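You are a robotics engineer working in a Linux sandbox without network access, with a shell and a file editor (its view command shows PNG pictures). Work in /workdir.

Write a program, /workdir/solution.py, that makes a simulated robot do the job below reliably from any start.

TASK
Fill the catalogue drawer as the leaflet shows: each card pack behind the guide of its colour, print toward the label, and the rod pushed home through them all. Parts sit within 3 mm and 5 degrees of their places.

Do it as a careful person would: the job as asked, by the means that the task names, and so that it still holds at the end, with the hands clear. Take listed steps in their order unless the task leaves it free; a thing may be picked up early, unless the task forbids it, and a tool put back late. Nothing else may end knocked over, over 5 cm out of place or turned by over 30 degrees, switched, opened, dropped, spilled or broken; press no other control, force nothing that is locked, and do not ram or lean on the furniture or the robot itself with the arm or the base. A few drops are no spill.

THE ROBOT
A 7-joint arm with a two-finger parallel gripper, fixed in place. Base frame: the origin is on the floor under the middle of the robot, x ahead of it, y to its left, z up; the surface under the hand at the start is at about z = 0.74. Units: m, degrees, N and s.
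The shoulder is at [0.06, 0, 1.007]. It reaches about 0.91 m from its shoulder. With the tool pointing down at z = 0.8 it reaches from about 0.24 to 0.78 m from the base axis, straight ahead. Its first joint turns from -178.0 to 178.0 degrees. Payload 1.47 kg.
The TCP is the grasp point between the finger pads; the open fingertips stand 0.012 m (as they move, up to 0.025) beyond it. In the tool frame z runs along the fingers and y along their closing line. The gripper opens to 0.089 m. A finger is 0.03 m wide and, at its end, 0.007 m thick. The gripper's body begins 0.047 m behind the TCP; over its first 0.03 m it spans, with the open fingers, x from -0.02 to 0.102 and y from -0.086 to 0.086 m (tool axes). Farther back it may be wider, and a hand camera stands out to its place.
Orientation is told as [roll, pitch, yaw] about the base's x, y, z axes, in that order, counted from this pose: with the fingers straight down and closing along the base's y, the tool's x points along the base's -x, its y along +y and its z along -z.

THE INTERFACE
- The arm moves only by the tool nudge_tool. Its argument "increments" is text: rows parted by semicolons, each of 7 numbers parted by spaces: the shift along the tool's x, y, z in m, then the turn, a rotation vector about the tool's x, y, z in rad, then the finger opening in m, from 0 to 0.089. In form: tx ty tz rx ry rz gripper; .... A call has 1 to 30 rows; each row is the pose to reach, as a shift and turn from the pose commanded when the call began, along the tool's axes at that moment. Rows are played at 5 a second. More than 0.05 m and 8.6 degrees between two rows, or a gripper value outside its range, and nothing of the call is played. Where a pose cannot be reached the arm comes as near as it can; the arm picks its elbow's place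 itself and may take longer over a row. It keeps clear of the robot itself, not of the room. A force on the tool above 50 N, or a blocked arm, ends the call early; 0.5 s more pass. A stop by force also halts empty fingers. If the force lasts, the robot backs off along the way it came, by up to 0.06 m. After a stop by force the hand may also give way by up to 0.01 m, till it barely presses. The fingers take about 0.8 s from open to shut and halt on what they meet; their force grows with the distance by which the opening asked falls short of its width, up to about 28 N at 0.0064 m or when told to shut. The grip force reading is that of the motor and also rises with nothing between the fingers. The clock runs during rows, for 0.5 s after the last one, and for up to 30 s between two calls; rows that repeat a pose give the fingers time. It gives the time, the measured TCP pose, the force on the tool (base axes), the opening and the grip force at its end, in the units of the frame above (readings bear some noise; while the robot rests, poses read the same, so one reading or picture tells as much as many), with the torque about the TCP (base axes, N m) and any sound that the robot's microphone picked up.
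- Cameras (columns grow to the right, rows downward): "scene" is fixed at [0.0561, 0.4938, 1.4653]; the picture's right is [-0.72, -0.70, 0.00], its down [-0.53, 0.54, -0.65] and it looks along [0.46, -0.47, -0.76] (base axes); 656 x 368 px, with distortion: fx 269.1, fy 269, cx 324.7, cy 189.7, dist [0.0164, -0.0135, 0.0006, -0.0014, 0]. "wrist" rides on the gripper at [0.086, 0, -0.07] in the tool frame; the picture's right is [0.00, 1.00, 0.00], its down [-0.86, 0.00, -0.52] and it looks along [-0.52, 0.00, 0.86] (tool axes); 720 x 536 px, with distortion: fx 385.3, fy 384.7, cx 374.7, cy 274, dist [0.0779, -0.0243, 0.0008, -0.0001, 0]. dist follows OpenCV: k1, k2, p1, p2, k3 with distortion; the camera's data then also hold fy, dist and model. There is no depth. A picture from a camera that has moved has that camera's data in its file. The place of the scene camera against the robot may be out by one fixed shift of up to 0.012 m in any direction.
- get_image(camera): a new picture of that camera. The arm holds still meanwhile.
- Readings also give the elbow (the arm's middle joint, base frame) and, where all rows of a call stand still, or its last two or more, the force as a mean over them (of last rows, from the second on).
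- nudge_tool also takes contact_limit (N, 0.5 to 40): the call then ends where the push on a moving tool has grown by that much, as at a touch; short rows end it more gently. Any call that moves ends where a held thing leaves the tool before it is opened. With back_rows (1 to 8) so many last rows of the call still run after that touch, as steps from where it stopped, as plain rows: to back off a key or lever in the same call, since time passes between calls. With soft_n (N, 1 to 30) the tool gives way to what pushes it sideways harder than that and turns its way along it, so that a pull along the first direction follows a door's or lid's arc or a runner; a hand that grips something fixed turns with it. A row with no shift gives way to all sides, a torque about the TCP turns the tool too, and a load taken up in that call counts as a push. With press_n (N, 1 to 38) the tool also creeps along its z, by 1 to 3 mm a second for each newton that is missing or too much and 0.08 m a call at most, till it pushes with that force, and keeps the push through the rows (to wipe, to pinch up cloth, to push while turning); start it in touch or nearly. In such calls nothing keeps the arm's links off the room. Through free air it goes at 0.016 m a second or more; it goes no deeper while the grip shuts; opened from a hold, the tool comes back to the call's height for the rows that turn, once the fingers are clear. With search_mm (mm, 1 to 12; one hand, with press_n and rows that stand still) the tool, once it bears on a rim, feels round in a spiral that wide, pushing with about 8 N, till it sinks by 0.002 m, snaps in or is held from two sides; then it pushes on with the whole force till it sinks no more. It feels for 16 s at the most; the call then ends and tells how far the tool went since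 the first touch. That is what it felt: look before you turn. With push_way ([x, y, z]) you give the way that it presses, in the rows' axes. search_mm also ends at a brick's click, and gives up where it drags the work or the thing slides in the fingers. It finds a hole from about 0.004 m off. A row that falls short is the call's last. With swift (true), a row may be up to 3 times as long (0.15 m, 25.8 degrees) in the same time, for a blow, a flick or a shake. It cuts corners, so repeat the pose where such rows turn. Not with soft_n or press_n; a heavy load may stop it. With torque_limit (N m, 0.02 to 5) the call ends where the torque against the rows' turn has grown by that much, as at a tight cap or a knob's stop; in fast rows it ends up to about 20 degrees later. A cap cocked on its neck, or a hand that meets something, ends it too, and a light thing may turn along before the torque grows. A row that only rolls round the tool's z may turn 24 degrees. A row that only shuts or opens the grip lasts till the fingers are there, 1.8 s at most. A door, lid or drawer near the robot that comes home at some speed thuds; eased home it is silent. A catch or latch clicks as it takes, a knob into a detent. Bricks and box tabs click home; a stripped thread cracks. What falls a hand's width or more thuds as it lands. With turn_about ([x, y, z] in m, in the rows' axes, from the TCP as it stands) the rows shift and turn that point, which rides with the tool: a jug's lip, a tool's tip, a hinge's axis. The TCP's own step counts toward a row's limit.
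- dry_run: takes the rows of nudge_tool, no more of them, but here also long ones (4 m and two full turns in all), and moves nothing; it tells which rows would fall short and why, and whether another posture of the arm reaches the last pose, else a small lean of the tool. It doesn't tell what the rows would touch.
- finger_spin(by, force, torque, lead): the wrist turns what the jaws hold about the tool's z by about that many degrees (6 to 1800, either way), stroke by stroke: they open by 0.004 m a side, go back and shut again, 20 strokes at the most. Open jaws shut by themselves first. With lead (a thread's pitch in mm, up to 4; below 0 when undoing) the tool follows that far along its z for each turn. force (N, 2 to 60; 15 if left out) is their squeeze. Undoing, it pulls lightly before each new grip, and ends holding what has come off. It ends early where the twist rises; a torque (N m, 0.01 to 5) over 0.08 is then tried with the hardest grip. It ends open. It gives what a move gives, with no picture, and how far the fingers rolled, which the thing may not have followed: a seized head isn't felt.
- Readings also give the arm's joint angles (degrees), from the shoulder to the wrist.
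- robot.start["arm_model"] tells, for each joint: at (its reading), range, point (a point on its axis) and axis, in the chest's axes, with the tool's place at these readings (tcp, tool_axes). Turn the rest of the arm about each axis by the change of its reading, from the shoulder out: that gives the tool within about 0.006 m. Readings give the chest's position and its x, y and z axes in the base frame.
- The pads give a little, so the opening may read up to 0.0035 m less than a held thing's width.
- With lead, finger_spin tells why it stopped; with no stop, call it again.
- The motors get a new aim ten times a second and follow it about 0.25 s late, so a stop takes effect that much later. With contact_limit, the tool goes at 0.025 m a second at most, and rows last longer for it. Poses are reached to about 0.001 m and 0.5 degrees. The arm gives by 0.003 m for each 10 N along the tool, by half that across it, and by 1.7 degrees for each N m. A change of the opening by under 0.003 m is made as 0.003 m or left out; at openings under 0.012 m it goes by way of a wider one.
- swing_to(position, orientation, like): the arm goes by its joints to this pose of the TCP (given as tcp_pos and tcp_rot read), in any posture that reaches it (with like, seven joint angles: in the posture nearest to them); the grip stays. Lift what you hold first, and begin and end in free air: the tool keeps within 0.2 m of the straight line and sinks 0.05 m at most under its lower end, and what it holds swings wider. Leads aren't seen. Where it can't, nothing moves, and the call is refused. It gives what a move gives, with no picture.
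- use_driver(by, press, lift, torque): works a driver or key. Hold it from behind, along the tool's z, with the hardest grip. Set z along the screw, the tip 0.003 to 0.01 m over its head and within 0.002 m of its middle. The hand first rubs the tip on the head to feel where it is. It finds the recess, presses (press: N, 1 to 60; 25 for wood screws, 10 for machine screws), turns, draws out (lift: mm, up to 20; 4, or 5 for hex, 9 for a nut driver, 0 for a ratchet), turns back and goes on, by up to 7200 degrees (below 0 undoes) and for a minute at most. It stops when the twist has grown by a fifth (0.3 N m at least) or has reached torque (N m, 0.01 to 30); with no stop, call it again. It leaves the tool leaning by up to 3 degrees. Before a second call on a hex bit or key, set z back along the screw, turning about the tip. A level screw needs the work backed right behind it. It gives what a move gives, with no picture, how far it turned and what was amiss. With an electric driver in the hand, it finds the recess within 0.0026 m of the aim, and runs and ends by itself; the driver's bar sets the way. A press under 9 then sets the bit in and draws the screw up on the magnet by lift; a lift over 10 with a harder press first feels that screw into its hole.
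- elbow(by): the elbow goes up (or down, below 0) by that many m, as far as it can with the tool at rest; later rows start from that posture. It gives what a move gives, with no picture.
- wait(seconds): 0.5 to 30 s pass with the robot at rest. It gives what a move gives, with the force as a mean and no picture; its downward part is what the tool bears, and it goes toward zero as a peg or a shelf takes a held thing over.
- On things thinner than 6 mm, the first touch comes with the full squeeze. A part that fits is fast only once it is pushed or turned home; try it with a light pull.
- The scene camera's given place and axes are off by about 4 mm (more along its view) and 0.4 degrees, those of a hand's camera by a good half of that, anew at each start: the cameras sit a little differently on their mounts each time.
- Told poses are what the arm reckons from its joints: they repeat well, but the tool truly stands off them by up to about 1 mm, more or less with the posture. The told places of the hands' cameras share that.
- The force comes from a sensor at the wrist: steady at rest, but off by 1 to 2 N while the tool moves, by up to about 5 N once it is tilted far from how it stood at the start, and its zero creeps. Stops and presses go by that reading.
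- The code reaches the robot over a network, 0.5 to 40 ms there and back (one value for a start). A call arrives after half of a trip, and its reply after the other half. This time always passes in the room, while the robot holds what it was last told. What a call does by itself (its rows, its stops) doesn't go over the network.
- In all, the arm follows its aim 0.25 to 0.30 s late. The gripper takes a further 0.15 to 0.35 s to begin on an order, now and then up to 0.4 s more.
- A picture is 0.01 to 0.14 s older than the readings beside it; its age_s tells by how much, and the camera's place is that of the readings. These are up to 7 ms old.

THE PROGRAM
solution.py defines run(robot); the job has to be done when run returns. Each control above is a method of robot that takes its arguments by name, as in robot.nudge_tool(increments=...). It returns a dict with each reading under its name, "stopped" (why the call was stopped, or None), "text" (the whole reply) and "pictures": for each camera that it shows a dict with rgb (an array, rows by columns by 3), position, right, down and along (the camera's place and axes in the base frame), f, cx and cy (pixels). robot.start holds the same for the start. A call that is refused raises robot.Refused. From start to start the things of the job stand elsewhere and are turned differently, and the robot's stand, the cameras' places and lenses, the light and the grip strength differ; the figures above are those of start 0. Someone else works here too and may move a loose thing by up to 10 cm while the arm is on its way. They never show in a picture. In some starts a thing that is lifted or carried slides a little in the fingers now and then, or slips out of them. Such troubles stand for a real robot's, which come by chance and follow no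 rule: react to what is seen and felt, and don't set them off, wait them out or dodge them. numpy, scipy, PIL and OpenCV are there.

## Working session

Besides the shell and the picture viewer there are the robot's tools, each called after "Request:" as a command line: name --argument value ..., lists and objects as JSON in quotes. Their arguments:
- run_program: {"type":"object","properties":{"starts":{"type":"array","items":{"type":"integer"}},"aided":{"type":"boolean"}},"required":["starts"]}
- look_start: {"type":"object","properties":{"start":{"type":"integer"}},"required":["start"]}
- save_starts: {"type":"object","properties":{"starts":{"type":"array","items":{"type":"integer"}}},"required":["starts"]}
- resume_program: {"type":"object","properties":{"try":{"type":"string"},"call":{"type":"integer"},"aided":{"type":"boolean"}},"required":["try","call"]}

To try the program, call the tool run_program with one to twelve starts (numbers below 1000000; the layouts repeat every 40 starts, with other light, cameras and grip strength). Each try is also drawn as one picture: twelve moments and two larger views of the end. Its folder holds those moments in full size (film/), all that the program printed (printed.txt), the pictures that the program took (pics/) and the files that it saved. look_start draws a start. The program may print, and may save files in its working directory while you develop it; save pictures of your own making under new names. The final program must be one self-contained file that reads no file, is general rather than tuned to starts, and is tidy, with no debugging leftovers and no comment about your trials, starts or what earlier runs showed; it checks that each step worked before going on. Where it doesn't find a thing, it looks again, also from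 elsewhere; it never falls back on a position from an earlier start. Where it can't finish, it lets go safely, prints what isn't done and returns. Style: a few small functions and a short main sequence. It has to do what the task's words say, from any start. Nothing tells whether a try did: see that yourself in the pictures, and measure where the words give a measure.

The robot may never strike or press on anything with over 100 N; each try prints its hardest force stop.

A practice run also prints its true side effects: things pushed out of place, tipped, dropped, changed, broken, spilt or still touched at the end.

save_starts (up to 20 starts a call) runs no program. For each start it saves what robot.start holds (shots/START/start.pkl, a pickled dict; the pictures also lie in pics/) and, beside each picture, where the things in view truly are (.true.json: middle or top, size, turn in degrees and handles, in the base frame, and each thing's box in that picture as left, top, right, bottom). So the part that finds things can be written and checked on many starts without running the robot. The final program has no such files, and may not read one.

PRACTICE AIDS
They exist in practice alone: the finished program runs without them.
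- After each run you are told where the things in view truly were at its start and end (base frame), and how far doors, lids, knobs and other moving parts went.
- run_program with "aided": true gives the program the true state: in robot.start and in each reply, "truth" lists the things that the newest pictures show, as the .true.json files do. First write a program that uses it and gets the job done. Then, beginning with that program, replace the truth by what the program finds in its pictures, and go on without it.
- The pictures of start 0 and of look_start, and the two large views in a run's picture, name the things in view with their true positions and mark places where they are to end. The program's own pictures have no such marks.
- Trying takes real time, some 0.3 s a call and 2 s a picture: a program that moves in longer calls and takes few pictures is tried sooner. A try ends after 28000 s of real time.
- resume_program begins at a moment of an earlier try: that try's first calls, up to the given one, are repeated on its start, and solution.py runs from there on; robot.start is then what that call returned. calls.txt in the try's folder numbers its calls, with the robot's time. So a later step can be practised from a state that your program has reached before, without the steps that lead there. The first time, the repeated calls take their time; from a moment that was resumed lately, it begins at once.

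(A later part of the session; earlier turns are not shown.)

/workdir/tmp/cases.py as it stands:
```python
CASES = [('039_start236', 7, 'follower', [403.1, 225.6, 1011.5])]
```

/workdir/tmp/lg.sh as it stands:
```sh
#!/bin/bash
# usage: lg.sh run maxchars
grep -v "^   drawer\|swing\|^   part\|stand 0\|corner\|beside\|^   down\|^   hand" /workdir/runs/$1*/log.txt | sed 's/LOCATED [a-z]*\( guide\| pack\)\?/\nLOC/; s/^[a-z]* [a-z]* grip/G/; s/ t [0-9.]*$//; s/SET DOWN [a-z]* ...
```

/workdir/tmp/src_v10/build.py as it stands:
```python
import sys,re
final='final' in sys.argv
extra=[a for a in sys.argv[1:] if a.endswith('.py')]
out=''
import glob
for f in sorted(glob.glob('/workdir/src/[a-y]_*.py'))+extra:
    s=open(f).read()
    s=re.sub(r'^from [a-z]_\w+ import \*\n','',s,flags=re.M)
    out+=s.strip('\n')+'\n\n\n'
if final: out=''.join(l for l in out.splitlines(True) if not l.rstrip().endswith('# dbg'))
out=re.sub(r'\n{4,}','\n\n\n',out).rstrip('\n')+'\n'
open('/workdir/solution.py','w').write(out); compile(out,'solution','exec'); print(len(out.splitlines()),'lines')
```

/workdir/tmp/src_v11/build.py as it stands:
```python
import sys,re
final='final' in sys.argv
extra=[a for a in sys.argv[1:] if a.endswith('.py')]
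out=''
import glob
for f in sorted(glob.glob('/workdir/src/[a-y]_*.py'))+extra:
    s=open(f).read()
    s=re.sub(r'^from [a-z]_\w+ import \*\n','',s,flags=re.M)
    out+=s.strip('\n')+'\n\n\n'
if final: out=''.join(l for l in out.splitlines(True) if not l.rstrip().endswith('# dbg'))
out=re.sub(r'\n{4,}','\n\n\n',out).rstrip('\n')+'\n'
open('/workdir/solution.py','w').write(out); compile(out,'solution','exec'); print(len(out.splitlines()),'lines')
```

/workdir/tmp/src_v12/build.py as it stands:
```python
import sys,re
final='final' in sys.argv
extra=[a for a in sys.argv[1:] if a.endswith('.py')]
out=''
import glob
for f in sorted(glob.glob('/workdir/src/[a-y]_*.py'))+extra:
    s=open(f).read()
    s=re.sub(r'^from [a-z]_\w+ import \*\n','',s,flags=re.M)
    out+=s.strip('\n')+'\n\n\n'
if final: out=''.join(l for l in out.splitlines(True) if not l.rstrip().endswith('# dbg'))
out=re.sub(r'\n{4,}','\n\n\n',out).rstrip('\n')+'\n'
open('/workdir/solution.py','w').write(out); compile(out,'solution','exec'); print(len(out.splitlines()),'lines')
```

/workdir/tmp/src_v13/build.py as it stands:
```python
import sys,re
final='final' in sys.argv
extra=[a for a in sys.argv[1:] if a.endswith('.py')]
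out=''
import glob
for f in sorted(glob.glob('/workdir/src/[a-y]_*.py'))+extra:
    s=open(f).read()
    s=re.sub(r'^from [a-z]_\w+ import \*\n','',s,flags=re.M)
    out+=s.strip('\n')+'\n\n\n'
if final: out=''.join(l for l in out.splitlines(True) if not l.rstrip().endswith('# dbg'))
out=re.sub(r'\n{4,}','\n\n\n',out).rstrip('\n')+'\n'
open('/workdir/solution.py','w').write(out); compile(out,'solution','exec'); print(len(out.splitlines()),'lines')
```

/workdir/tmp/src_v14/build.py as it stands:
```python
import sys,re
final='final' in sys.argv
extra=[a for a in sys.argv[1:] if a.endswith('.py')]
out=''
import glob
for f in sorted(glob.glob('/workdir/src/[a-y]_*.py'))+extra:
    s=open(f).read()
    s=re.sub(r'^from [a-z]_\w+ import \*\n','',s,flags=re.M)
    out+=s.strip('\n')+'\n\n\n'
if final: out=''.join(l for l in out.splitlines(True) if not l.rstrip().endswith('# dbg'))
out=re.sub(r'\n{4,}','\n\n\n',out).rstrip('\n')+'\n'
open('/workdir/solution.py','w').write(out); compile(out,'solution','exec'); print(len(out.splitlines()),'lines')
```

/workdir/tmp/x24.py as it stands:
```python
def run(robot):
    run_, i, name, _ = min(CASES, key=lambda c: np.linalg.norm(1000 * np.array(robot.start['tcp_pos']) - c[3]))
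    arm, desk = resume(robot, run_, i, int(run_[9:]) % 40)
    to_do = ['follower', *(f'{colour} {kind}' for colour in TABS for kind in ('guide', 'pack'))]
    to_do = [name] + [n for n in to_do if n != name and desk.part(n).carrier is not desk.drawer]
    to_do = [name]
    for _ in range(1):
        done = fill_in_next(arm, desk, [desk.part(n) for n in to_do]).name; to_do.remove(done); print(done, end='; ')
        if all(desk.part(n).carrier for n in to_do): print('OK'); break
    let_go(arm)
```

View /workdir/tmp/a.png

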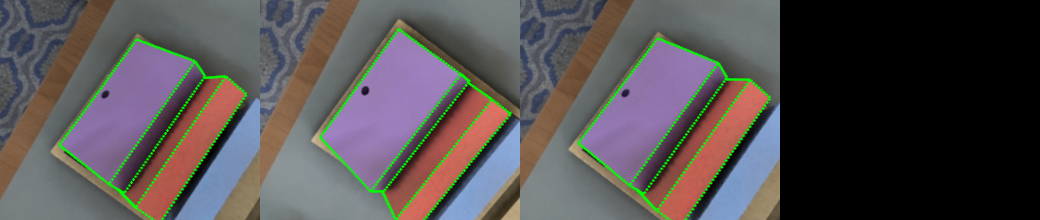

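Request:
run_program --starts '[270,1441,1502,1545,1588,1631,1674,1717,1760,1803,1846,1889]'

```text
start 270: the program ran to its end; ended at 818 s after 482 calls; force stops 0; side effects: none; picture: runs/088_start270/film.png
truly, at the start (base frame, m): catalogue drawer middle [0.594, -0.063, 0.787], turned -82.0 degrees; guide card middle [0.485, -0.424, 0.793], turned -70.0 degrees; card pack middle [0.637, 0.319, 0.783], turned -97.0 degrees; guide card middle [0.521, -0.526, 0.793], turned -70.0 degrees; card pack middle [0.395, 0.365, 0.783], turned -94.0 degrees; guide card middle [0.448, -0.322, 0.793], turned -70.0 degrees; card pack middle [0.383, 0.197, 0.783], turned -94.0 degrees; guide card middle [0.497, -0.458, 0.793], turned -70.0 degrees; card pack middle [0.631, 0.263, 0.783], turned -97.0 degrees; guide card middle [0.46, -0.356, 0.793], turned -70.0 degrees; card pack middle [0.387, 0.253, 0.783], turned -94.0 degrees; guide card middle [0.509, -0.492, 0.793], turned -70.0 degrees; card pack middle [0.644, 0.374, 0.783], turned -97.0 degrees; guide card middle [0.472, -0.39, 0.793], turned -70.0 degrees; card pack middle [0.391, 0.309, 0.783], turned -94.0 degrees; follower block middle [0.624, 0.207, 0.785], turned -97.0 degrees
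truly, at the end (base frame, m): catalogue drawer middle [0.595, -0.062, 0.787], turned -82.0 degrees; guide card middle [0.609, -0.163, 0.801], turned -82.0 degrees; card pack middle [0.607, -0.146, 0.791], turned -82.0 degrees; guide card middle [0.605, -0.131, 0.801], turned -82.0 degrees; card pack middle [0.601, -0.114, 0.791], turned -82.0 degrees; guide card middle [0.6, -0.1, 0.801], turned -82.0 degrees; card pack middle [0.599, -0.084, 0.791], turned -82.0 degrees; guide card middle [0.595, -0.068, 0.801], turned -82.0 degrees; card pack middle [0.594, -0.051, 0.791], turned -82.0 degrees; guide card middle [0.592, -0.036, 0.801], turned -82.0 degrees; card pack middle [0.588, -0.019, 0.791], turned -82.0 degrees; guide card middle [0.587, -0.004, 0.801], turned -82.0 degrees; card pack middle [0.584, 0.012, 0.791], turned -82.0 degrees; guide card middle [0.583, 0.027, 0.801], turned -82.0 degrees; card pack middle [0.581, 0.043, 0.791], turned -83.0 degrees; follower block middle [0.578, 0.063, 0.793], turned -82.0 degrees
The drawer is filled and the rod is home.

start 1441: the program ran to its end; ended at 790 s after 470 calls; force stops 0; side effects: none; picture: runs/088_start1441/film.png
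truly, at the start (base frame, m): catalogue drawer middle [0.652, -0.034, 0.787], turned -88.0 degrees; guide card middle [0.546, -0.384, 0.793], turned -98.0 degrees; card pack middle [0.67, 0.307, 0.783], turned -92.0 degrees; guide card middle [0.531, -0.491, 0.793], turned -98.0 degrees; card pack middle [0.441, 0.343, 0.783], turned -92.0 degrees; guide card middle [0.561, -0.277, 0.793], turned -98.0 degrees; card pack middle [0.435, 0.176, 0.783], turned -92.0 degrees; guide card middle [0.541, -0.419, 0.793], turned -98.0 degrees; card pack middle [0.667, 0.251, 0.783], turned -92.0 degrees; guide card middle [0.556, -0.312, 0.793], turned -98.0 degrees; card pack middle [0.437, 0.232, 0.783], turned -92.0 degrees; guide card middle [0.536, -0.455, 0.793], turned -98.0 degrees; card pack middle [0.672, 0.363, 0.783], turned -92.0 degrees; guide card middle [0.551, -0.348, 0.793], turned -98.0 degrees; card pack middle [0.439, 0.288, 0.783], turned -92.0 degrees; follower block middle [0.665, 0.195, 0.785], turned -92.0 degrees
truly, at the end (base frame, m): catalogue drawer middle [0.652, -0.034, 0.787], turned -86.0 degrees; guide card middle [0.66, -0.135, 0.801], turned -86.0 degrees; card pack middle [0.659, -0.119, 0.791], turned -86.0 degrees; guide card middle [0.657, -0.103, 0.801], turned -86.0 degrees; card pack middle [0.655, -0.087, 0.791], turned -86.0 degrees; guide card middle [0.655, -0.071, 0.801], turned -86.0 degrees; card pack middle [0.654, -0.056, 0.791], turned -86.0 degrees; guide card middle [0.653, -0.04, 0.801], turned -86.0 degrees; card pack middle [0.652, -0.024, 0.791], turned -86.0 degrees; guide card middle [0.65, -0.008, 0.801], turned -86.0 degrees; card pack middle [0.648, 0.008, 0.791], turned -86.0 degrees; guide card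 middle [0.648, 0.025, 0.801], turned -86.0 degrees; card pack middle [0.647, 0.041, 0.791], turned -86.0 degrees; guide card middle [0.646, 0.056, 0.801], turned -86.0 degrees; card pack middle [0.644, 0.072, 0.791], turned -86.0 degrees; follower block middle [0.643, 0.093, 0.793], turned -86.0 degrees
The drawer is filled and the rod is home.

start 1502: the program ran to its end; ended at 714 s after 444 calls; force stops 0; side effects: none; picture: runs/088_start1502/film.png
truly, at the start (base frame, m): catalogue drawer middle [0.6, -0.052, 0.787], turned -110.0 degrees; guide card middle [0.4, -0.387, 0.793], turned -88.0 degrees; card pack middle [0.661, 0.279, 0.783], turned -86.0 degrees; guide card middle [0.403, -0.495, 0.793], turned -88.0 degrees; card pack middle [0.38, 0.309, 0.783], turned -93.0 degrees; guide card middle [0.396, -0.28, 0.793], turned -88.0 degrees; card pack middle [0.37, 0.141, 0.783], turned -93.0 degrees; guide card middle [0.401, -0.423, 0.793], turned -88.0 degrees; card pack middle [0.664, 0.223, 0.783], turned -86.0 degrees; guide card middle [0.397, -0.315, 0.793], turned -88.0 degrees; card pack middle [0.373, 0.197, 0.783], turned -93.0 degrees; guide card middle [0.402, -0.459, 0.793], turned -88.0 degrees; card pack middle [0.657, 0.335, 0.783], turned -86.0 degrees; guide card middle [0.398, -0.351, 0.793], turned -88.0 degrees; card pack middle [0.376, 0.253, 0.783], turned -93.0 degrees; follower block middle [0.668, 0.168, 0.785], turned -86.0 degrees
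truly, at the end (base frame, m): catalogue drawer middle [0.601, -0.053, 0.787], turned -102.0 degrees; guide card middle [0.58, -0.152, 0.801], turned -102.0 degrees; card pack middle [0.585, -0.136, 0.791], turned -102.0 degrees; guide card middle [0.587, -0.12, 0.801], turned -102.0 degrees; card pack middle [0.59, -0.105, 0.791], turned -102.0 degrees; guide card middle [0.594, -0.089, 0.801], turned -102.0 degrees; card pack middle [0.598, -0.074, 0.791], turned -102.0 degrees; guide card middle [0.601, -0.058, 0.801], turned -102.0 degrees; card pack middle [0.604, -0.042, 0.791], turned -102.0 degrees; guide card middle [0.607, -0.027, 0.801], turned -102.0 degrees; card pack middle [0.609, -0.012, 0.791], turned -102.0 degrees; guide card middle [0.614, 0.005, 0.801], turned -102.0 degrees; card pack middle [0.617, 0.019, 0.791], turned -102.0 degrees; guide card middle [0.62, 0.036, 0.801], turned -102.0 degrees; card pack middle [0.624, 0.05, 0.791], turned -102.0 degrees; follower block middle [0.627, 0.071, 0.793], turned -102.0 degrees
The drawer is filled and the rod is home.

start 1545: the program ran to its end; ended at 728 s after 450 calls; force stops 0; side effects: none; picture: runs/088_start1545/film.png
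truly, at the start (base frame, m): catalogue drawer middle [0.535, -0.122, 0.787], turned -94.0 degrees; guide card middle [0.424, -0.486, 0.793], turned -99.0 degrees; card pack middle [0.564, 0.226, 0.783], turned -72.0 degrees; guide card middle [0.406, -0.593, 0.793], turned -99.0 degrees; card pack middle [0.329, 0.279, 0.783], turned -80.0 degrees; guide card middle [0.442, -0.379, 0.793], turned -99.0 degrees; card pack middle [0.357, 0.114, 0.783], turned -80.0 degrees; guide card middle [0.418, -0.522, 0.793], turned -99.0 degrees; card pack middle [0.582, 0.173, 0.783], turned -72.0 degrees; guide card middle [0.436, -0.415, 0.793], turned -99.0 degrees; card pack middle [0.348, 0.169, 0.783], turned -80.0 degrees; guide card middle [0.412, -0.557, 0.793], turned -99.0 degrees; card pack middle [0.546, 0.279, 0.783], turned -72.0 degrees; guide card middle [0.43, -0.451, 0.793], turned -99.0 degrees; card pack middle [0.339, 0.224, 0.783], turned -80.0 degrees; follower block middle [0.599, 0.12, 0.785], turned -72.0 degrees
truly, at the end (base frame, m): catalogue drawer middle [0.536, -0.123, 0.787], turned -86.0 degrees; guide card middle [0.542, -0.225, 0.801], turned -86.0 degrees; card pack middle [0.542, -0.209, 0.791], turned -86.0 degrees; guide card middle [0.541, -0.192, 0.801], turned -86.0 degrees; card pack middle [0.538, -0.177, 0.791], turned -86.0 degrees; guide card middle [0.539, -0.161, 0.801], turned -86.0 degrees; card pack middle [0.538, -0.145, 0.791], turned -86.0 degrees; guide card middle [0.537, -0.129, 0.801], turned -86.0 degrees; card pack middle [0.535, -0.113, 0.791], turned -86.0 degrees; guide card middle [0.535, -0.097, 0.801], turned -86.0 degrees; card pack middle [0.532, -0.08, 0.791], turned -86.0 degrees; guide card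 middle [0.532, -0.065, 0.801], turned -86.0 degrees; card pack middle [0.531, -0.05, 0.791], turned -85.0 degrees; guide card middle [0.53, -0.033, 0.801], turned -86.0 degrees; card pack middle [0.53, -0.018, 0.791], turned -87.0 degrees; follower block middle [0.528, 0.003, 0.793], turned -86.0 degrees
The drawer is filled and the rod is home.

start 1588: the program ran to its end; ended at 996 s after 575 calls; force stops 0; side effects: none; picture: runs/088_start1588/film.png
truly, at the start (base frame, m): catalogue drawer middle [0.605, -0.008, 0.787], turned -77.0 degrees; guide card middle [0.467, -0.343, 0.793], turned -69.0 degrees; card pack middle [0.575, 0.314, 0.783], turned -99.0 degrees; guide card middle [0.505, -0.444, 0.793], turned -69.0 degrees; card pack middle [0.376, 0.365, 0.783], turned -87.0 degrees; guide card middle [0.428, -0.242, 0.793], turned -69.0 degrees; card pack middle [0.387, 0.197, 0.783], turned -87.0 degrees; guide card middle [0.479, -0.376, 0.793], turned -69.0 degrees; card pack middle [0.566, 0.259, 0.783], turned -99.0 degrees; guide card middle [0.441, -0.275, 0.793], turned -69.0 degrees; card pack middle [0.383, 0.253, 0.783], turned -87.0 degrees; guide card middle [0.492, -0.41, 0.793], turned -69.0 degrees; card pack middle [0.583, 0.37, 0.783], turned -99.0 degrees; guide card middle [0.454, -0.309, 0.793], turned -69.0 degrees; card pack middle [0.38, 0.309, 0.783], turned -87.0 degrees; follower block middle [0.557, 0.204, 0.785], turned -99.0 degrees
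truly, at the end (base frame, m): catalogue drawer middle [0.606, -0.008, 0.787], turned -78.0 degrees; guide card middle [0.628, -0.106, 0.801], turned -78.0 degrees; card pack middle [0.625, -0.091, 0.791], turned -78.0 degrees; guide card middle [0.621, -0.076, 0.801], turned -78.0 degrees; card pack middle [0.617, -0.062, 0.791], turned -78.0 degrees; guide card middle [0.614, -0.045, 0.801], turned -78.0 degrees; card pack middle [0.61, -0.029, 0.791], turned -77.0 degrees; guide card middle [0.607, -0.013, 0.801], turned -78.0 degrees; card pack middle [0.604, 0.002, 0.791], turned -77.0 degrees; guide card middle [0.6, 0.018, 0.801], turned -78.0 degrees; card pack middle [0.596, 0.033, 0.791], turned -77.0 degrees; guide card middle [0.593, 0.05, 0.801], turned -78.0 degrees; card pack middle [0.59, 0.065, 0.791], turned -78.0 degrees; guide card middle [0.586, 0.08, 0.801], turned -78.0 degrees; card pack middle [0.583, 0.095, 0.791], turned -78.0 degrees; follower block middle [0.578, 0.116, 0.793], turned -77.0 degrees
The drawer is filled and the rod is home.

start 1631: the program ran to its end; ended at 722 s after 456 calls; force stops 0; side effects: none; picture: runs/088_start1631/film.png
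truly, at the start (base frame, m): catalogue drawer middle [0.541, -0.002, 0.787], turned -98.0 degrees; guide card middle [0.385, -0.35, 0.793], turned -75.0 degrees; card pack middle [0.552, 0.337, 0.783], turned -86.0 degrees; guide card middle [0.412, -0.455, 0.793], turned -75.0 degrees; card pack middle [0.358, 0.444, 0.783], turned -91.0 degrees; guide card middle [0.357, -0.246, 0.793], turned -75.0 degrees; card pack middle [0.354, 0.276, 0.783], turned -91.0 degrees; guide card middle [0.394, -0.385, 0.793], turned -75.0 degrees; card pack middle [0.556, 0.281, 0.783], turned -86.0 degrees; guide card middle [0.366, -0.281, 0.793], turned -75.0 degrees; card pack middle [0.355, 0.332, 0.783], turned -91.0 degrees; guide card middle [0.403, -0.42, 0.793], turned -75.0 degrees; card pack middle [0.549, 0.393, 0.783], turned -86.0 degrees; guide card middle [0.376, -0.315, 0.793], turned -75.0 degrees; card pack middle [0.357, 0.388, 0.783], turned -91.0 degrees; follower block middle [0.559, 0.225, 0.785], turned -86.0 degrees
truly, at the end (base frame, m): catalogue drawer middle [0.542, -0.002, 0.787], turned -94.0 degrees; guide card middle [0.535, -0.103, 0.801], turned -94.0 degrees; card pack middle [0.537, -0.088, 0.791], turned -94.0 degrees; guide card middle [0.538, -0.071, 0.801], turned -94.0 degrees; card pack middle [0.537, -0.057, 0.791], turned -94.0 degrees; guide card middle [0.54, -0.04, 0.801], turned -94.0 degrees; card pack middle [0.54, -0.024, 0.791], turned -94.0 degrees; guide card middle [0.542, -0.008, 0.801], turned -94.0 degrees; card pack middle [0.543, 0.008, 0.791], turned -94.0 degrees; guide card middle [0.544, 0.024, 0.801], turned -94.0 degrees; card pack middle [0.544, 0.04, 0.791], turned -94.0 degrees; guide card middle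 [0.545, 0.056, 0.801], turned -94.0 degrees; card pack middle [0.547, 0.072, 0.791], turned -94.0 degrees; guide card middle [0.547, 0.088, 0.801], turned -94.0 degrees; card pack middle [0.548, 0.103, 0.791], turned -93.0 degrees; follower block middle [0.55, 0.124, 0.793], turned -94.0 degrees
The drawer is filled and the rod is home.

start 1674: the program ran to its end; ended at 1158 s after 614 calls; force stops 0; side effects: none; picture: runs/088_start1674/film.png
truly, at the start (base frame, m): catalogue drawer middle [0.515, -0.091, 0.787], turned -95.0 degrees; guide card middle [0.347, -0.439, 0.793], turned -91.0 degrees; card pack middle [0.59, 0.283, 0.783], turned -113.0 degrees; guide card middle [0.346, -0.547, 0.793], turned -91.0 degrees; card pack middle [0.354, 0.323, 0.783], turned -97.0 degrees; guide card middle [0.349, -0.331, 0.793], turned -91.0 degrees; card pack middle [0.334, 0.156, 0.783], turned -97.0 degrees; guide card middle [0.347, -0.475, 0.793], turned -91.0 degrees; card pack middle [0.569, 0.232, 0.783], turned -113.0 degrees; guide card middle [0.348, -0.367, 0.793], turned -91.0 degrees; card pack middle [0.341, 0.211, 0.783], turned -97.0 degrees; guide card middle [0.346, -0.511, 0.793], turned -91.0 degrees; card pack middle [0.612, 0.335, 0.783], turned -113.0 degrees; guide card middle [0.348, -0.403, 0.793], turned -91.0 degrees; card pack middle [0.347, 0.267, 0.783], turned -97.0 degrees; follower block middle [0.547, 0.18, 0.785], turned -113.0 degrees
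truly, at the end (base frame, m): catalogue drawer middle [0.516, -0.089, 0.787], turned -95.0 degrees; guide card middle [0.507, -0.191, 0.801], turned -95.0 degrees; card pack middle [0.509, -0.174, 0.791], turned -95.0 degrees; guide card middle [0.51, -0.158, 0.801], turned -95.0 degrees; card pack middle [0.51, -0.143, 0.791], turned -95.0 degrees; guide card middle [0.513, -0.127, 0.801], turned -95.0 degrees; card pack middle [0.515, -0.11, 0.791], turned -95.0 degrees; guide card middle [0.515, -0.095, 0.801], turned -95.0 degrees; card pack middle [0.518, -0.079, 0.791], turned -95.0 degrees; guide card middle [0.518, -0.063, 0.801], turned -95.0 degrees; card pack middle [0.519, -0.048, 0.791], turned -95.0 degrees; guide card middle [0.522, -0.031, 0.801], turned -95.0 degrees; card pack middle [0.523, -0.015, 0.791], turned -95.0 degrees; guide card middle [0.525, 0.001, 0.801], turned -95.0 degrees; card pack middle [0.524, 0.014, 0.791], turned -95.0 degrees; follower block middle [0.526, 0.033, 0.793], turned -95.0 degrees
The drawer is filled and the rod is home.

start 1717: the program ran to its end; ended at 801 s after 492 calls; force stops 0; side effects: none; picture: runs/088_start1717/film.png
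truly, at the start (base frame, m): catalogue drawer middle [0.523, 0.305, 0.787], turned -38.0 degrees; guide card middle [0.697, 0.023, 0.793], turned -31.0 degrees; card pack middle [0.333, 0.665, 0.783], turned -61.0 degrees; guide card middle [0.79, -0.032, 0.793], turned -31.0 degrees; card pack middle [0.096, 0.541, 0.783], turned -46.0 degrees; guide card middle [0.603, 0.077, 0.793], turned -31.0 degrees; card pack middle [0.214, 0.42, 0.783], turned -46.0 degrees; guide card middle [0.728, 0.004, 0.793], turned -31.0 degrees; card pack middle [0.36, 0.616, 0.783], turned -61.0 degrees; guide card middle [0.634, 0.059, 0.793], turned -31.0 degrees; card pack middle [0.174, 0.46, 0.783], turned -46.0 degrees; guide card middle [0.759, -0.014, 0.793], turned -31.0 degrees; card pack middle [0.306, 0.714, 0.783], turned -61.0 degrees; guide card middle [0.666, 0.041, 0.793], turned -31.0 degrees; card pack middle [0.135, 0.501, 0.783], turned -46.0 degrees; follower block middle [0.388, 0.567, 0.785], turned -61.0 degrees
truly, at the end (base frame, m): catalogue drawer middle [0.523, 0.305, 0.787], turned -38.0 degrees; guide card middle [0.603, 0.242, 0.801], turned -38.0 degrees; card pack middle [0.59, 0.253, 0.791], turned -38.0 degrees; guide card middle [0.578, 0.262, 0.801], turned -38.0 degrees; card pack middle [0.564, 0.271, 0.791], turned -38.0 degrees; guide card middle [0.552, 0.282, 0.801], turned -38.0 degrees; card pack middle [0.54, 0.292, 0.791], turned -38.0 degrees; guide card middle [0.528, 0.302, 0.801], turned -38.0 degrees; card pack middle [0.515, 0.312, 0.791], turned -38.0 degrees; guide card middle [0.502, 0.321, 0.801], turned -38.0 degrees; card pack middle [0.489, 0.33, 0.791], turned -39.0 degrees; guide card middle [0.477, 0.341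, 0.801], turned -38.0 degrees; card pack middle [0.465, 0.35, 0.791], turned -37.0 degrees; guide card middle [0.452, 0.36, 0.801], turned -38.0 degrees; card pack middle [0.44, 0.37, 0.791], turned -38.0 degrees; follower block middle [0.423, 0.383, 0.793], turned -38.0 degrees
The drawer is filled and the rod is home.

start 1760: the program ran to its end; ended at 773 s after 463 calls; force stops 0; side effects: none; picture: runs/088_start1760/film.png
truly, at the start (base frame, m): catalogue drawer middle [0.497, -0.048, 0.787], turned -79.0 degrees; guide card middle [0.443, -0.403, 0.793], turned -83.0 degrees; card pack middle [0.532, 0.324, 0.783], turned -85.0 degrees; guide card middle [0.456, -0.51, 0.793], turned -83.0 degrees; card pack middle [0.33, 0.364, 0.783], turned -88.0 degrees; guide card middle [0.43, -0.295, 0.793], turned -83.0 degrees; card pack middle [0.337, 0.196, 0.783], turned -88.0 degrees; guide card middle [0.447, -0.438, 0.793], turned -83.0 degrees; card pack middle [0.537, 0.268, 0.783], turned -85.0 degrees; guide card middle [0.434, -0.331, 0.793], turned -83.0 degrees; card pack middle [0.334, 0.252, 0.783], turned -88.0 degrees; guide card middle [0.451, -0.474, 0.793], turned -83.0 degrees; card pack middle [0.527, 0.379, 0.783], turned -85.0 degrees; guide card middle [0.439, -0.367, 0.793], turned -83.0 degrees; card pack middle [0.332, 0.308, 0.783], turned -88.0 degrees; follower block middle [0.543, 0.212, 0.785], turned -85.0 degrees
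truly, at the end (base frame, m): catalogue drawer middle [0.497, -0.048, 0.787], turned -79.0 degrees; guide card middle [0.516, -0.148, 0.801], turned -79.0 degrees; card pack middle [0.514, -0.132, 0.791], turned -79.0 degrees; guide card middle [0.51, -0.116, 0.801], turned -79.0 degrees; card pack middle [0.507, -0.102, 0.791], turned -79.0 degrees; guide card middle [0.504, -0.085, 0.801], turned -79.0 degrees; card pack middle [0.501, -0.069, 0.791], turned -79.0 degrees; guide card middle [0.498, -0.053, 0.801], turned -79.0 degrees; card pack middle [0.496, -0.038, 0.791], turned -79.0 degrees; guide card middle [0.492, -0.022, 0.801], turned -79.0 degrees; card pack middle [0.488, -0.007, 0.791], turned -79.0 degrees; guide card middle [0.486, 0.01, 0.801], turned -79.0 degrees; card pack middle [0.483, 0.025, 0.791], turned -79.0 degrees; guide card middle [0.479, 0.04, 0.801], turned -79.0 degrees; card pack middle [0.477, 0.056, 0.791], turned -79.0 degrees; follower block middle [0.472, 0.075, 0.793], turned -79.0 degrees
The drawer is filled and the rod is home.

start 1803: the program ran to its end; ended at 910 s after 537 calls; force stops 0; side effects: none; picture: runs/088_start1803/film.png
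truly, at the start (base frame, m): catalogue drawer middle [0.63, -0.039, 0.787], turned -75.0 degrees; guide card middle [0.561, -0.371, 0.793], turned -118.0 degrees; card pack middle [0.678, 0.31, 0.783], turned -108.0 degrees; guide card middle [0.511, -0.467, 0.793], turned -118.0 degrees; card pack middle [0.421, 0.357, 0.783], turned -90.0 degrees; guide card middle [0.612, -0.276, 0.793], turned -118.0 degrees; card pack middle [0.421, 0.189, 0.783], turned -90.0 degrees; guide card middle [0.544, -0.403, 0.793], turned -118.0 degrees; card pack middle [0.66, 0.257, 0.783], turned -108.0 degrees; guide card middle [0.595, -0.308, 0.793], turned -118.0 degrees; card pack middle [0.421, 0.245, 0.783], turned -90.0 degrees; guide card middle [0.528, -0.435, 0.793], turned -118.0 degrees; card pack middle [0.695, 0.364, 0.783], turned -108.0 degrees; guide card middle [0.578, -0.339, 0.793], turned -118.0 degrees; card pack middle [0.421, 0.301, 0.783], turned -90.0 degrees; follower block middle [0.643, 0.204, 0.785], turned -108.0 degrees
truly, at the end (base frame, m): catalogue drawer middle [0.635, -0.017, 0.787], turned -73.0 degrees; guide card middle [0.665, -0.114, 0.801], turned -73.0 degrees; card pack middle [0.66, -0.097, 0.791], turned -73.0 degrees; guide card middle [0.656, -0.084, 0.801], turned -73.0 degrees; card pack middle [0.65, -0.068, 0.791], turned -73.0 degrees; guide card middle [0.646, -0.052, 0.801], turned -73.0 degrees; card pack middle [0.642, -0.038, 0.791], turned -73.0 degrees; guide card middle [0.637, -0.022, 0.801], turned -73.0 degrees; card pack middle [0.633, -0.007, 0.791], turned -73.0 degrees; guide card middle [0.628, 0.009, 0.801], turned -73.0 degrees; card pack middle [0.622, 0.023, 0.791], turned -74.0 degrees; guide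 card middle [0.618, 0.039, 0.801], turned -73.0 degrees; card pack middle [0.614, 0.054, 0.791], turned -73.0 degrees; guide card middle [0.609, 0.07, 0.801], turned -73.0 degrees; card pack middle [0.605, 0.085, 0.791], turned -73.0 degrees; follower block middle [0.598, 0.104, 0.793], turned -73.0 degrees
The drawer is filled and the rod is home.

start 1846: the program ran to its end; ended at 742 s after 459 calls; force stops 0; side effects: none; picture: runs/088_start1846/film.png
truly, at the start (base frame, m): catalogue drawer middle [0.45, 0.027, 0.787], turned -95.0 degrees; guide card middle [0.424, -0.317, 0.793], turned -72.0 degrees; card pack middle [0.577, 0.379, 0.783], turned -112.0 degrees; guide card middle [0.457, -0.42, 0.793], turned -72.0 degrees; card pack middle [0.282, 0.448, 0.783], turned -85.0 degrees; guide card middle [0.391, -0.214, 0.793], turned -72.0 degrees; card pack middle [0.297, 0.28, 0.783], turned -85.0 degrees; guide card middle [0.435, -0.352, 0.793], turned -72.0 degrees; card pack middle [0.555, 0.327, 0.783], turned -112.0 degrees; guide card middle [0.402, -0.249, 0.793], turned -72.0 degrees; card pack middle [0.292, 0.336, 0.783], turned -85.0 degrees; guide card middle [0.446, -0.386, 0.793], turned -72.0 degrees; card pack middle [0.598, 0.43, 0.783], turned -112.0 degrees; guide card middle [0.413, -0.283, 0.793], turned -72.0 degrees; card pack middle [0.287, 0.392, 0.783], turned -85.0 degrees; follower block middle [0.534, 0.275, 0.785], turned -112.0 degrees
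truly, at the end (base frame, m): catalogue drawer middle [0.451, 0.027, 0.787], turned -75.0 degrees; guide card middle [0.477, -0.071, 0.801], turned -75.0 degrees; card pack middle [0.474, -0.054, 0.791], turned -75.0 degrees; guide card middle [0.469, -0.04, 0.801], turned -75.0 degrees; card pack middle [0.464, -0.024, 0.791], turned -75.0 degrees; guide card middle [0.461, -0.009, 0.801], turned -75.0 degrees; card pack middle [0.456, 0.006, 0.791], turned -75.0 degrees; guide card middle [0.453, 0.022, 0.801], turned -75.0 degrees; card pack middle [0.448, 0.038, 0.791], turned -75.0 degrees; guide card middle [0.444, 0.053, 0.801], turned -75.0 degrees; card pack middle [0.439, 0.067, 0.791], turned -75.0 degrees; guide card middle [0.435, 0.084, 0.801], turned -75.0 degrees; card pack middle [0.431, 0.099, 0.791], turned -75.0 degrees; guide card middle [0.427, 0.115, 0.801], turned -75.0 degrees; card pack middle [0.423, 0.129, 0.791], turned -74.0 degrees; follower block middle [0.417, 0.149, 0.793], turned -75.0 degrees
The drawer is filled and the rod is home.

start 1889: the program ran to its end; ended at 732 s after 448 calls; force stops 0; side effects: none; picture: runs/088_start1889/film.png
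truly, at the start (base frame, m): catalogue drawer middle [0.601, 0.037, 0.787], turned -114.0 degrees; guide card middle [0.408, -0.344, 0.793], turned -107.0 degrees; card pack middle [0.584, 0.369, 0.783], turned -77.0 degrees; guide card middle [0.377, -0.448, 0.793], turned -107.0 degrees; card pack middle [0.379, 0.416, 0.783], turned -81.0 degrees; guide card middle [0.439, -0.241, 0.793], turned -107.0 degrees; card pack middle [0.405, 0.251, 0.783], turned -81.0 degrees; guide card middle [0.398, -0.379, 0.793], turned -107.0 degrees; card pack middle [0.597, 0.315, 0.783], turned -77.0 degrees; guide card middle [0.429, -0.275, 0.793], turned -107.0 degrees; card pack middle [0.396, 0.306, 0.783], turned -81.0 degrees; guide card middle [0.388, -0.413, 0.793], turned -107.0 degrees; card pack middle [0.572, 0.424, 0.783], turned -77.0 degrees; guide card middle [0.419, -0.31, 0.793], turned -107.0 degrees; card pack middle [0.388, 0.361, 0.783], turned -81.0 degrees; follower block middle [0.609, 0.26, 0.785], turned -77.0 degrees
truly, at the end (base frame, m): catalogue drawer middle [0.602, 0.036, 0.787], turned -100.0 degrees; guide card middle [0.584, -0.064, 0.801], turned -100.0 degrees; card pack middle [0.587, -0.048, 0.791], turned -100.0 degrees; guide card middle [0.59, -0.032, 0.801], turned -100.0 degrees; card pack middle [0.591, -0.017, 0.791], turned -101.0 degrees; guide card middle [0.596, -0.001, 0.801], turned -100.0 degrees; card pack middle [0.598, 0.015, 0.791], turned -100.0 degrees; guide card middle [0.601, 0.03, 0.801], turned -100.0 degrees; card pack middle [0.604, 0.046, 0.791], turned -100.0 degrees; guide card middle [0.607, 0.062, 0.801], turned -100.0 degrees; card pack middle [0.608, 0.077, 0.791], turned -100.0 degrees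; guide card middle [0.612, 0.093, 0.801], turned -100.0 degrees; card pack middle [0.615, 0.108, 0.791], turned -101.0 degrees; guide card middle [0.618, 0.125, 0.801], turned -100.0 degrees; card pack middle [0.62, 0.139, 0.791], turned -101.0 degrees; follower block middle [0.625, 0.161, 0.793], turned -100.0 degrees
The drawer is filled and the rod is home.
```

```bash
cd /workdir; for s in 270 1441 1588 1674 1717 1760 1803; do echo "== $s: $(grep "FAILED\|CAUGHT\|NUDGE\|WAIT\|REGRASP\|AGAIN\|PRESSED\|beside it.* -\?2[0-9]\.0$" runs/088_start$s/log.txt | cut -c1-42 | sed 's/FAILED a part slipped out of the fingers/SLIP/; s/  */ /g' | tr '\n' '|' | cut -c1-520)"; done; cat tmp/x20.py | head -20
```

```text
== 270: CAUGHT yellow guide 76.8|SLIP|
== 1441: AGAIN drawer 0.76 [ 0. -0.3] 0.1|CAUGHT yellow guide 66.2|
== 1588: CAUGHT follower 55.3|CAUGHT yellow pack 121.6|CAUGHT red guide 50.1|CAUGHT red guide 57.3|
== 1674: SLIP|CAUGHT white guide 50.1|REGRASP 75 [153.2 4.5 -64. ] [90. 23.5 |SLIP|REGRASP 75.0 [180. -15. 158.5] [90. 0. |CAUGHT yellow guide 68.7|
== 1717: 
== 1760: SLIP|
== 1803: AGAIN drawer 0.79 [0.2 0.2] 0.4|CAUGHT follower 65.7|CAUGHT purple pack 47.4|CAUGHT green guide 76.3|
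def truth_offsets(robot, tag):
    things = robot.get_image(camera='scene')['truth']
    things = things['things'] if isinstance(things, dict) and 'things' in things else things
    import pickle; pickle.dump(things, open(f'truth_{tag}.pkl', 'wb'))
plain_run, plain_rod = run, thread_rod
def thread_rod(arm, desk):
    arm.travel(raised(desk.rod.pose @ rod_grip(0, 0), 300)); truth_offsets(arm.robot, 'filled'); plain_rod(arm, desk)
def run(robot):
    plain_run(robot); truth_offsets(robot, 'end')
```

```bash
cd /workdir/tmp; python mkcases.py 77_24:5; sed -i 's/for _ in range(1):/for _ in range(3):/; s/^    to_do = \[name\]$/    to_do = [name, "purple pack", "red pack"]/' x24.py; tail -7 x24.py | head -3; cd ../src; python build.py ../tmp/res.py ../tmp/cases.py ../tmp/x24.py
```

```text
077_start24 187 blue pack
    to_do = ['follower', *(f'{colour} {kind}' for colour in TABS for kind in ('guide', 'pack'))]
    to_do = [name] + [n for n in to_do if n != name and desk.part(n).carrier is not desk.drawer]
    to_do = [name, "purple pack", "red pack"]
1860 lines
```

Request:
resume_program --try "077_start24" --call 187

```text
start 24: the program ran to its end; ended at 808 s after 116 calls; force stops 0; side effects: none; picture: runs/089_start24/film.png
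truly, at the start (base frame, m): catalogue drawer middle [0.587, 0.003, 0.787], turned -89.0 degrees; guide card middle [0.492, -0.409, 0.793], turned -114.0 degrees; card pack middle [0.629, 0.325, 0.783], turned -91.0 degrees; guide card middle [0.448, -0.508, 0.793], turned -114.0 degrees; card pack middle [0.39, 0.335, 0.783], turned -89.0 degrees; guide card middle [0.535, -0.31, 0.793], turned -114.0 degrees; card pack middle [0.393, 0.167, 0.783], turned -89.0 degrees; guide card middle [0.477, -0.442, 0.793], turned -114.0 degrees; card pack middle [0.628, 0.269, 0.783], turned -91.0 degrees; guide card middle [0.521, -0.343, 0.793], turned -114.0 degrees; card pack middle [0.392, 0.223, 0.783], turned -89.0 degrees; guide card middle [0.463, -0.475, 0.793], turned -114.0 degrees; card pack middle [0.63, 0.381, 0.783], turned -91.0 degrees; guide card middle [0.506, -0.376, 0.793], turned -114.0 degrees; card pack middle [0.391, 0.279, 0.783], turned -89.0 degrees; follower block middle [0.626, 0.213, 0.785], turned -91.0 degrees
truly, at the end (base frame, m): catalogue drawer middle [0.587, 0.002, 0.787], turned -90.0 degrees; guide card middle [0.492, -0.409, 0.793], turned -114.0 degrees; card pack middle [0.588, -0.084, 0.791], turned -89.0 degrees; guide card middle [0.448, -0.508, 0.793], turned -114.0 degrees; card pack middle [0.39, 0.335, 0.783], turned -89.0 degrees; guide card middle [0.535, -0.31, 0.793], turned -114.0 degrees; card pack middle [0.393, 0.167, 0.783], turned -89.0 degrees; guide card middle [0.477, -0.442, 0.793], turned -114.0 degrees; card pack middle [0.588, 0.011, 0.791], turned -90.0 degrees; guide card middle [0.521, -0.343, 0.793], turned -114.0 degrees; card pack middle [0.392, 0.223, 0.783], turned -89.0 degrees; guide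 card middle [0.463, -0.475, 0.793], turned -114.0 degrees; card pack middle [0.63, 0.384, 0.783], turned -91.0 degrees; guide card middle [0.506, -0.376, 0.793], turned -114.0 degrees; card pack middle [0.391, 0.279, 0.783], turned -89.0 degrees; follower block middle [0.624, 0.187, 0.77], turned -91.0 degrees
resumed located [0.1 0.  0.1]
blue pack; red pack; OK
```

```bash
cd /workdir; tmp/lg.sh 089 1300; cd src; python build.py final; cd ..; cp solution.py tmp/final_v2.py; md5sum solution.py; awk 'length>120' solution.py | wc -l; grep -n "dbg\|log(\|snap(\|open(\|pickle\|truth" solution.py | grep -v "np.log(" | head; python -m pyflakes solution.py 2>&1 | head -5; python - <<'E'
import ast,re
s=open('/workdir/solution.py').read(); t=ast.parse(s)
names=[n.name for n in ast.walk(t) if isinstance(n,(ast.FunctionDef,ast.ClassDef))]
print([n for n in names if len(re.findall(r'\b'+n+r'\b',s))<2], max((n.end_lineno-n.lineno,n.name) for n in ast.walk(t) if isinstance(n,ast.FunctionDef)))
E
head -22 solution.py
```

```text
|LOC 0.93 0.48 [627 260 757] [0.5 -54 -91]|RG 75 [-143 -12 -9.9] [-90 0 180]|G [0.9 16 37] [-90 0 75]| gripped 74 16 [-0.7, -2.3, 3.2]| stop [-30 -226 -8.9] [0.1, 0.1, -1.5]| stop [0.1 -0.2 -5.5] [-0.5, -0.2, 0.0]|SET [-0.1 0.2 1.5] [-0.5, -0.2, 0.0]| stop [-7.3 -62 11] [-0.8, -0.4, 0.0]
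LOC 0.89 0.63 [625 -115 897] [-90 0 89]|G [0 0 61] [180 -40 90]| gripped 24 27 [-0.4, 0.0, 0.3]| placed 0.98 [0.9 0.6 0.7] [-0.1 0.1 -0]|WAIT purple pack
LOC 0.97 0.4 [629 327 751] [0.2 -20 -91]|NUDGE upright red pack [0.2 -20 -91]| stop [-0.5 -0.3 -5.4] [0.2, -0.1, 0.4]| nudged [0.5 1.1 2] [-1.0, 1.0, 3.8]
LOC 0.9 0.31 [629 327 747] [0.2 -0.9 -90]|G [0 0 61] [180 0 90]| gripped 24 27 [-0.2, -0.1, 0.0]| placed 0.93 [0.2 -0 0.6] [0.1 0 0]|
1763 lines
2bc33c4cfc49d22173533f64df5c05e7  solution.py
0
python3.13: No module named pyflakes
['run'] (35, 'fit')
"""Fills the catalogue drawer from back to front, as its leaflet shows, and pushes the rod home through it.

Every thing is a few boxes whose edges are fitted to the wrist camera's pictures. The same boxes tell where the hand
has room. Each part is looked at before it is taken, in the hand and in its place; one that is lost is looked for.
"""
import contextlib
import functools
import itertools

import cv2
import numpy as np
from scipy import fft
from scipy.optimize import linear_sum_assignment
from scipy.spatial.transform import Rotation

# Lengths are in mm and angles in degrees. A box is (x0, x1, y0, y1, z0, z1) in its thing's frame.
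TABLE = 740.0
SLOTS = -90 + 32 * np.arange(7)
DRAWER = [(-144.5, -134, -73.5, 73.5, 0, 66), (-134, 108, 67.5, 73.5, 0, 66), (-134, 108, -73.5, -67.5, 0, 66),
          (108, 126, -78, 78, 0, 94), (-134, 108, -67.5, 67.5, 0, 14),
          *((x - 1.3, x + 1.3, y - 0.15, y + 0.15, 18, 54) for x in SLOTS for y in (-63.3, 63.3))]
RIBS_AND_PULL = [(-134, 108, 63.5, 67.5, 14, 64), (-134, 108, -67.5, -63.5, 14, 64), (126, 145, -3, 3, 43, 58)]
```

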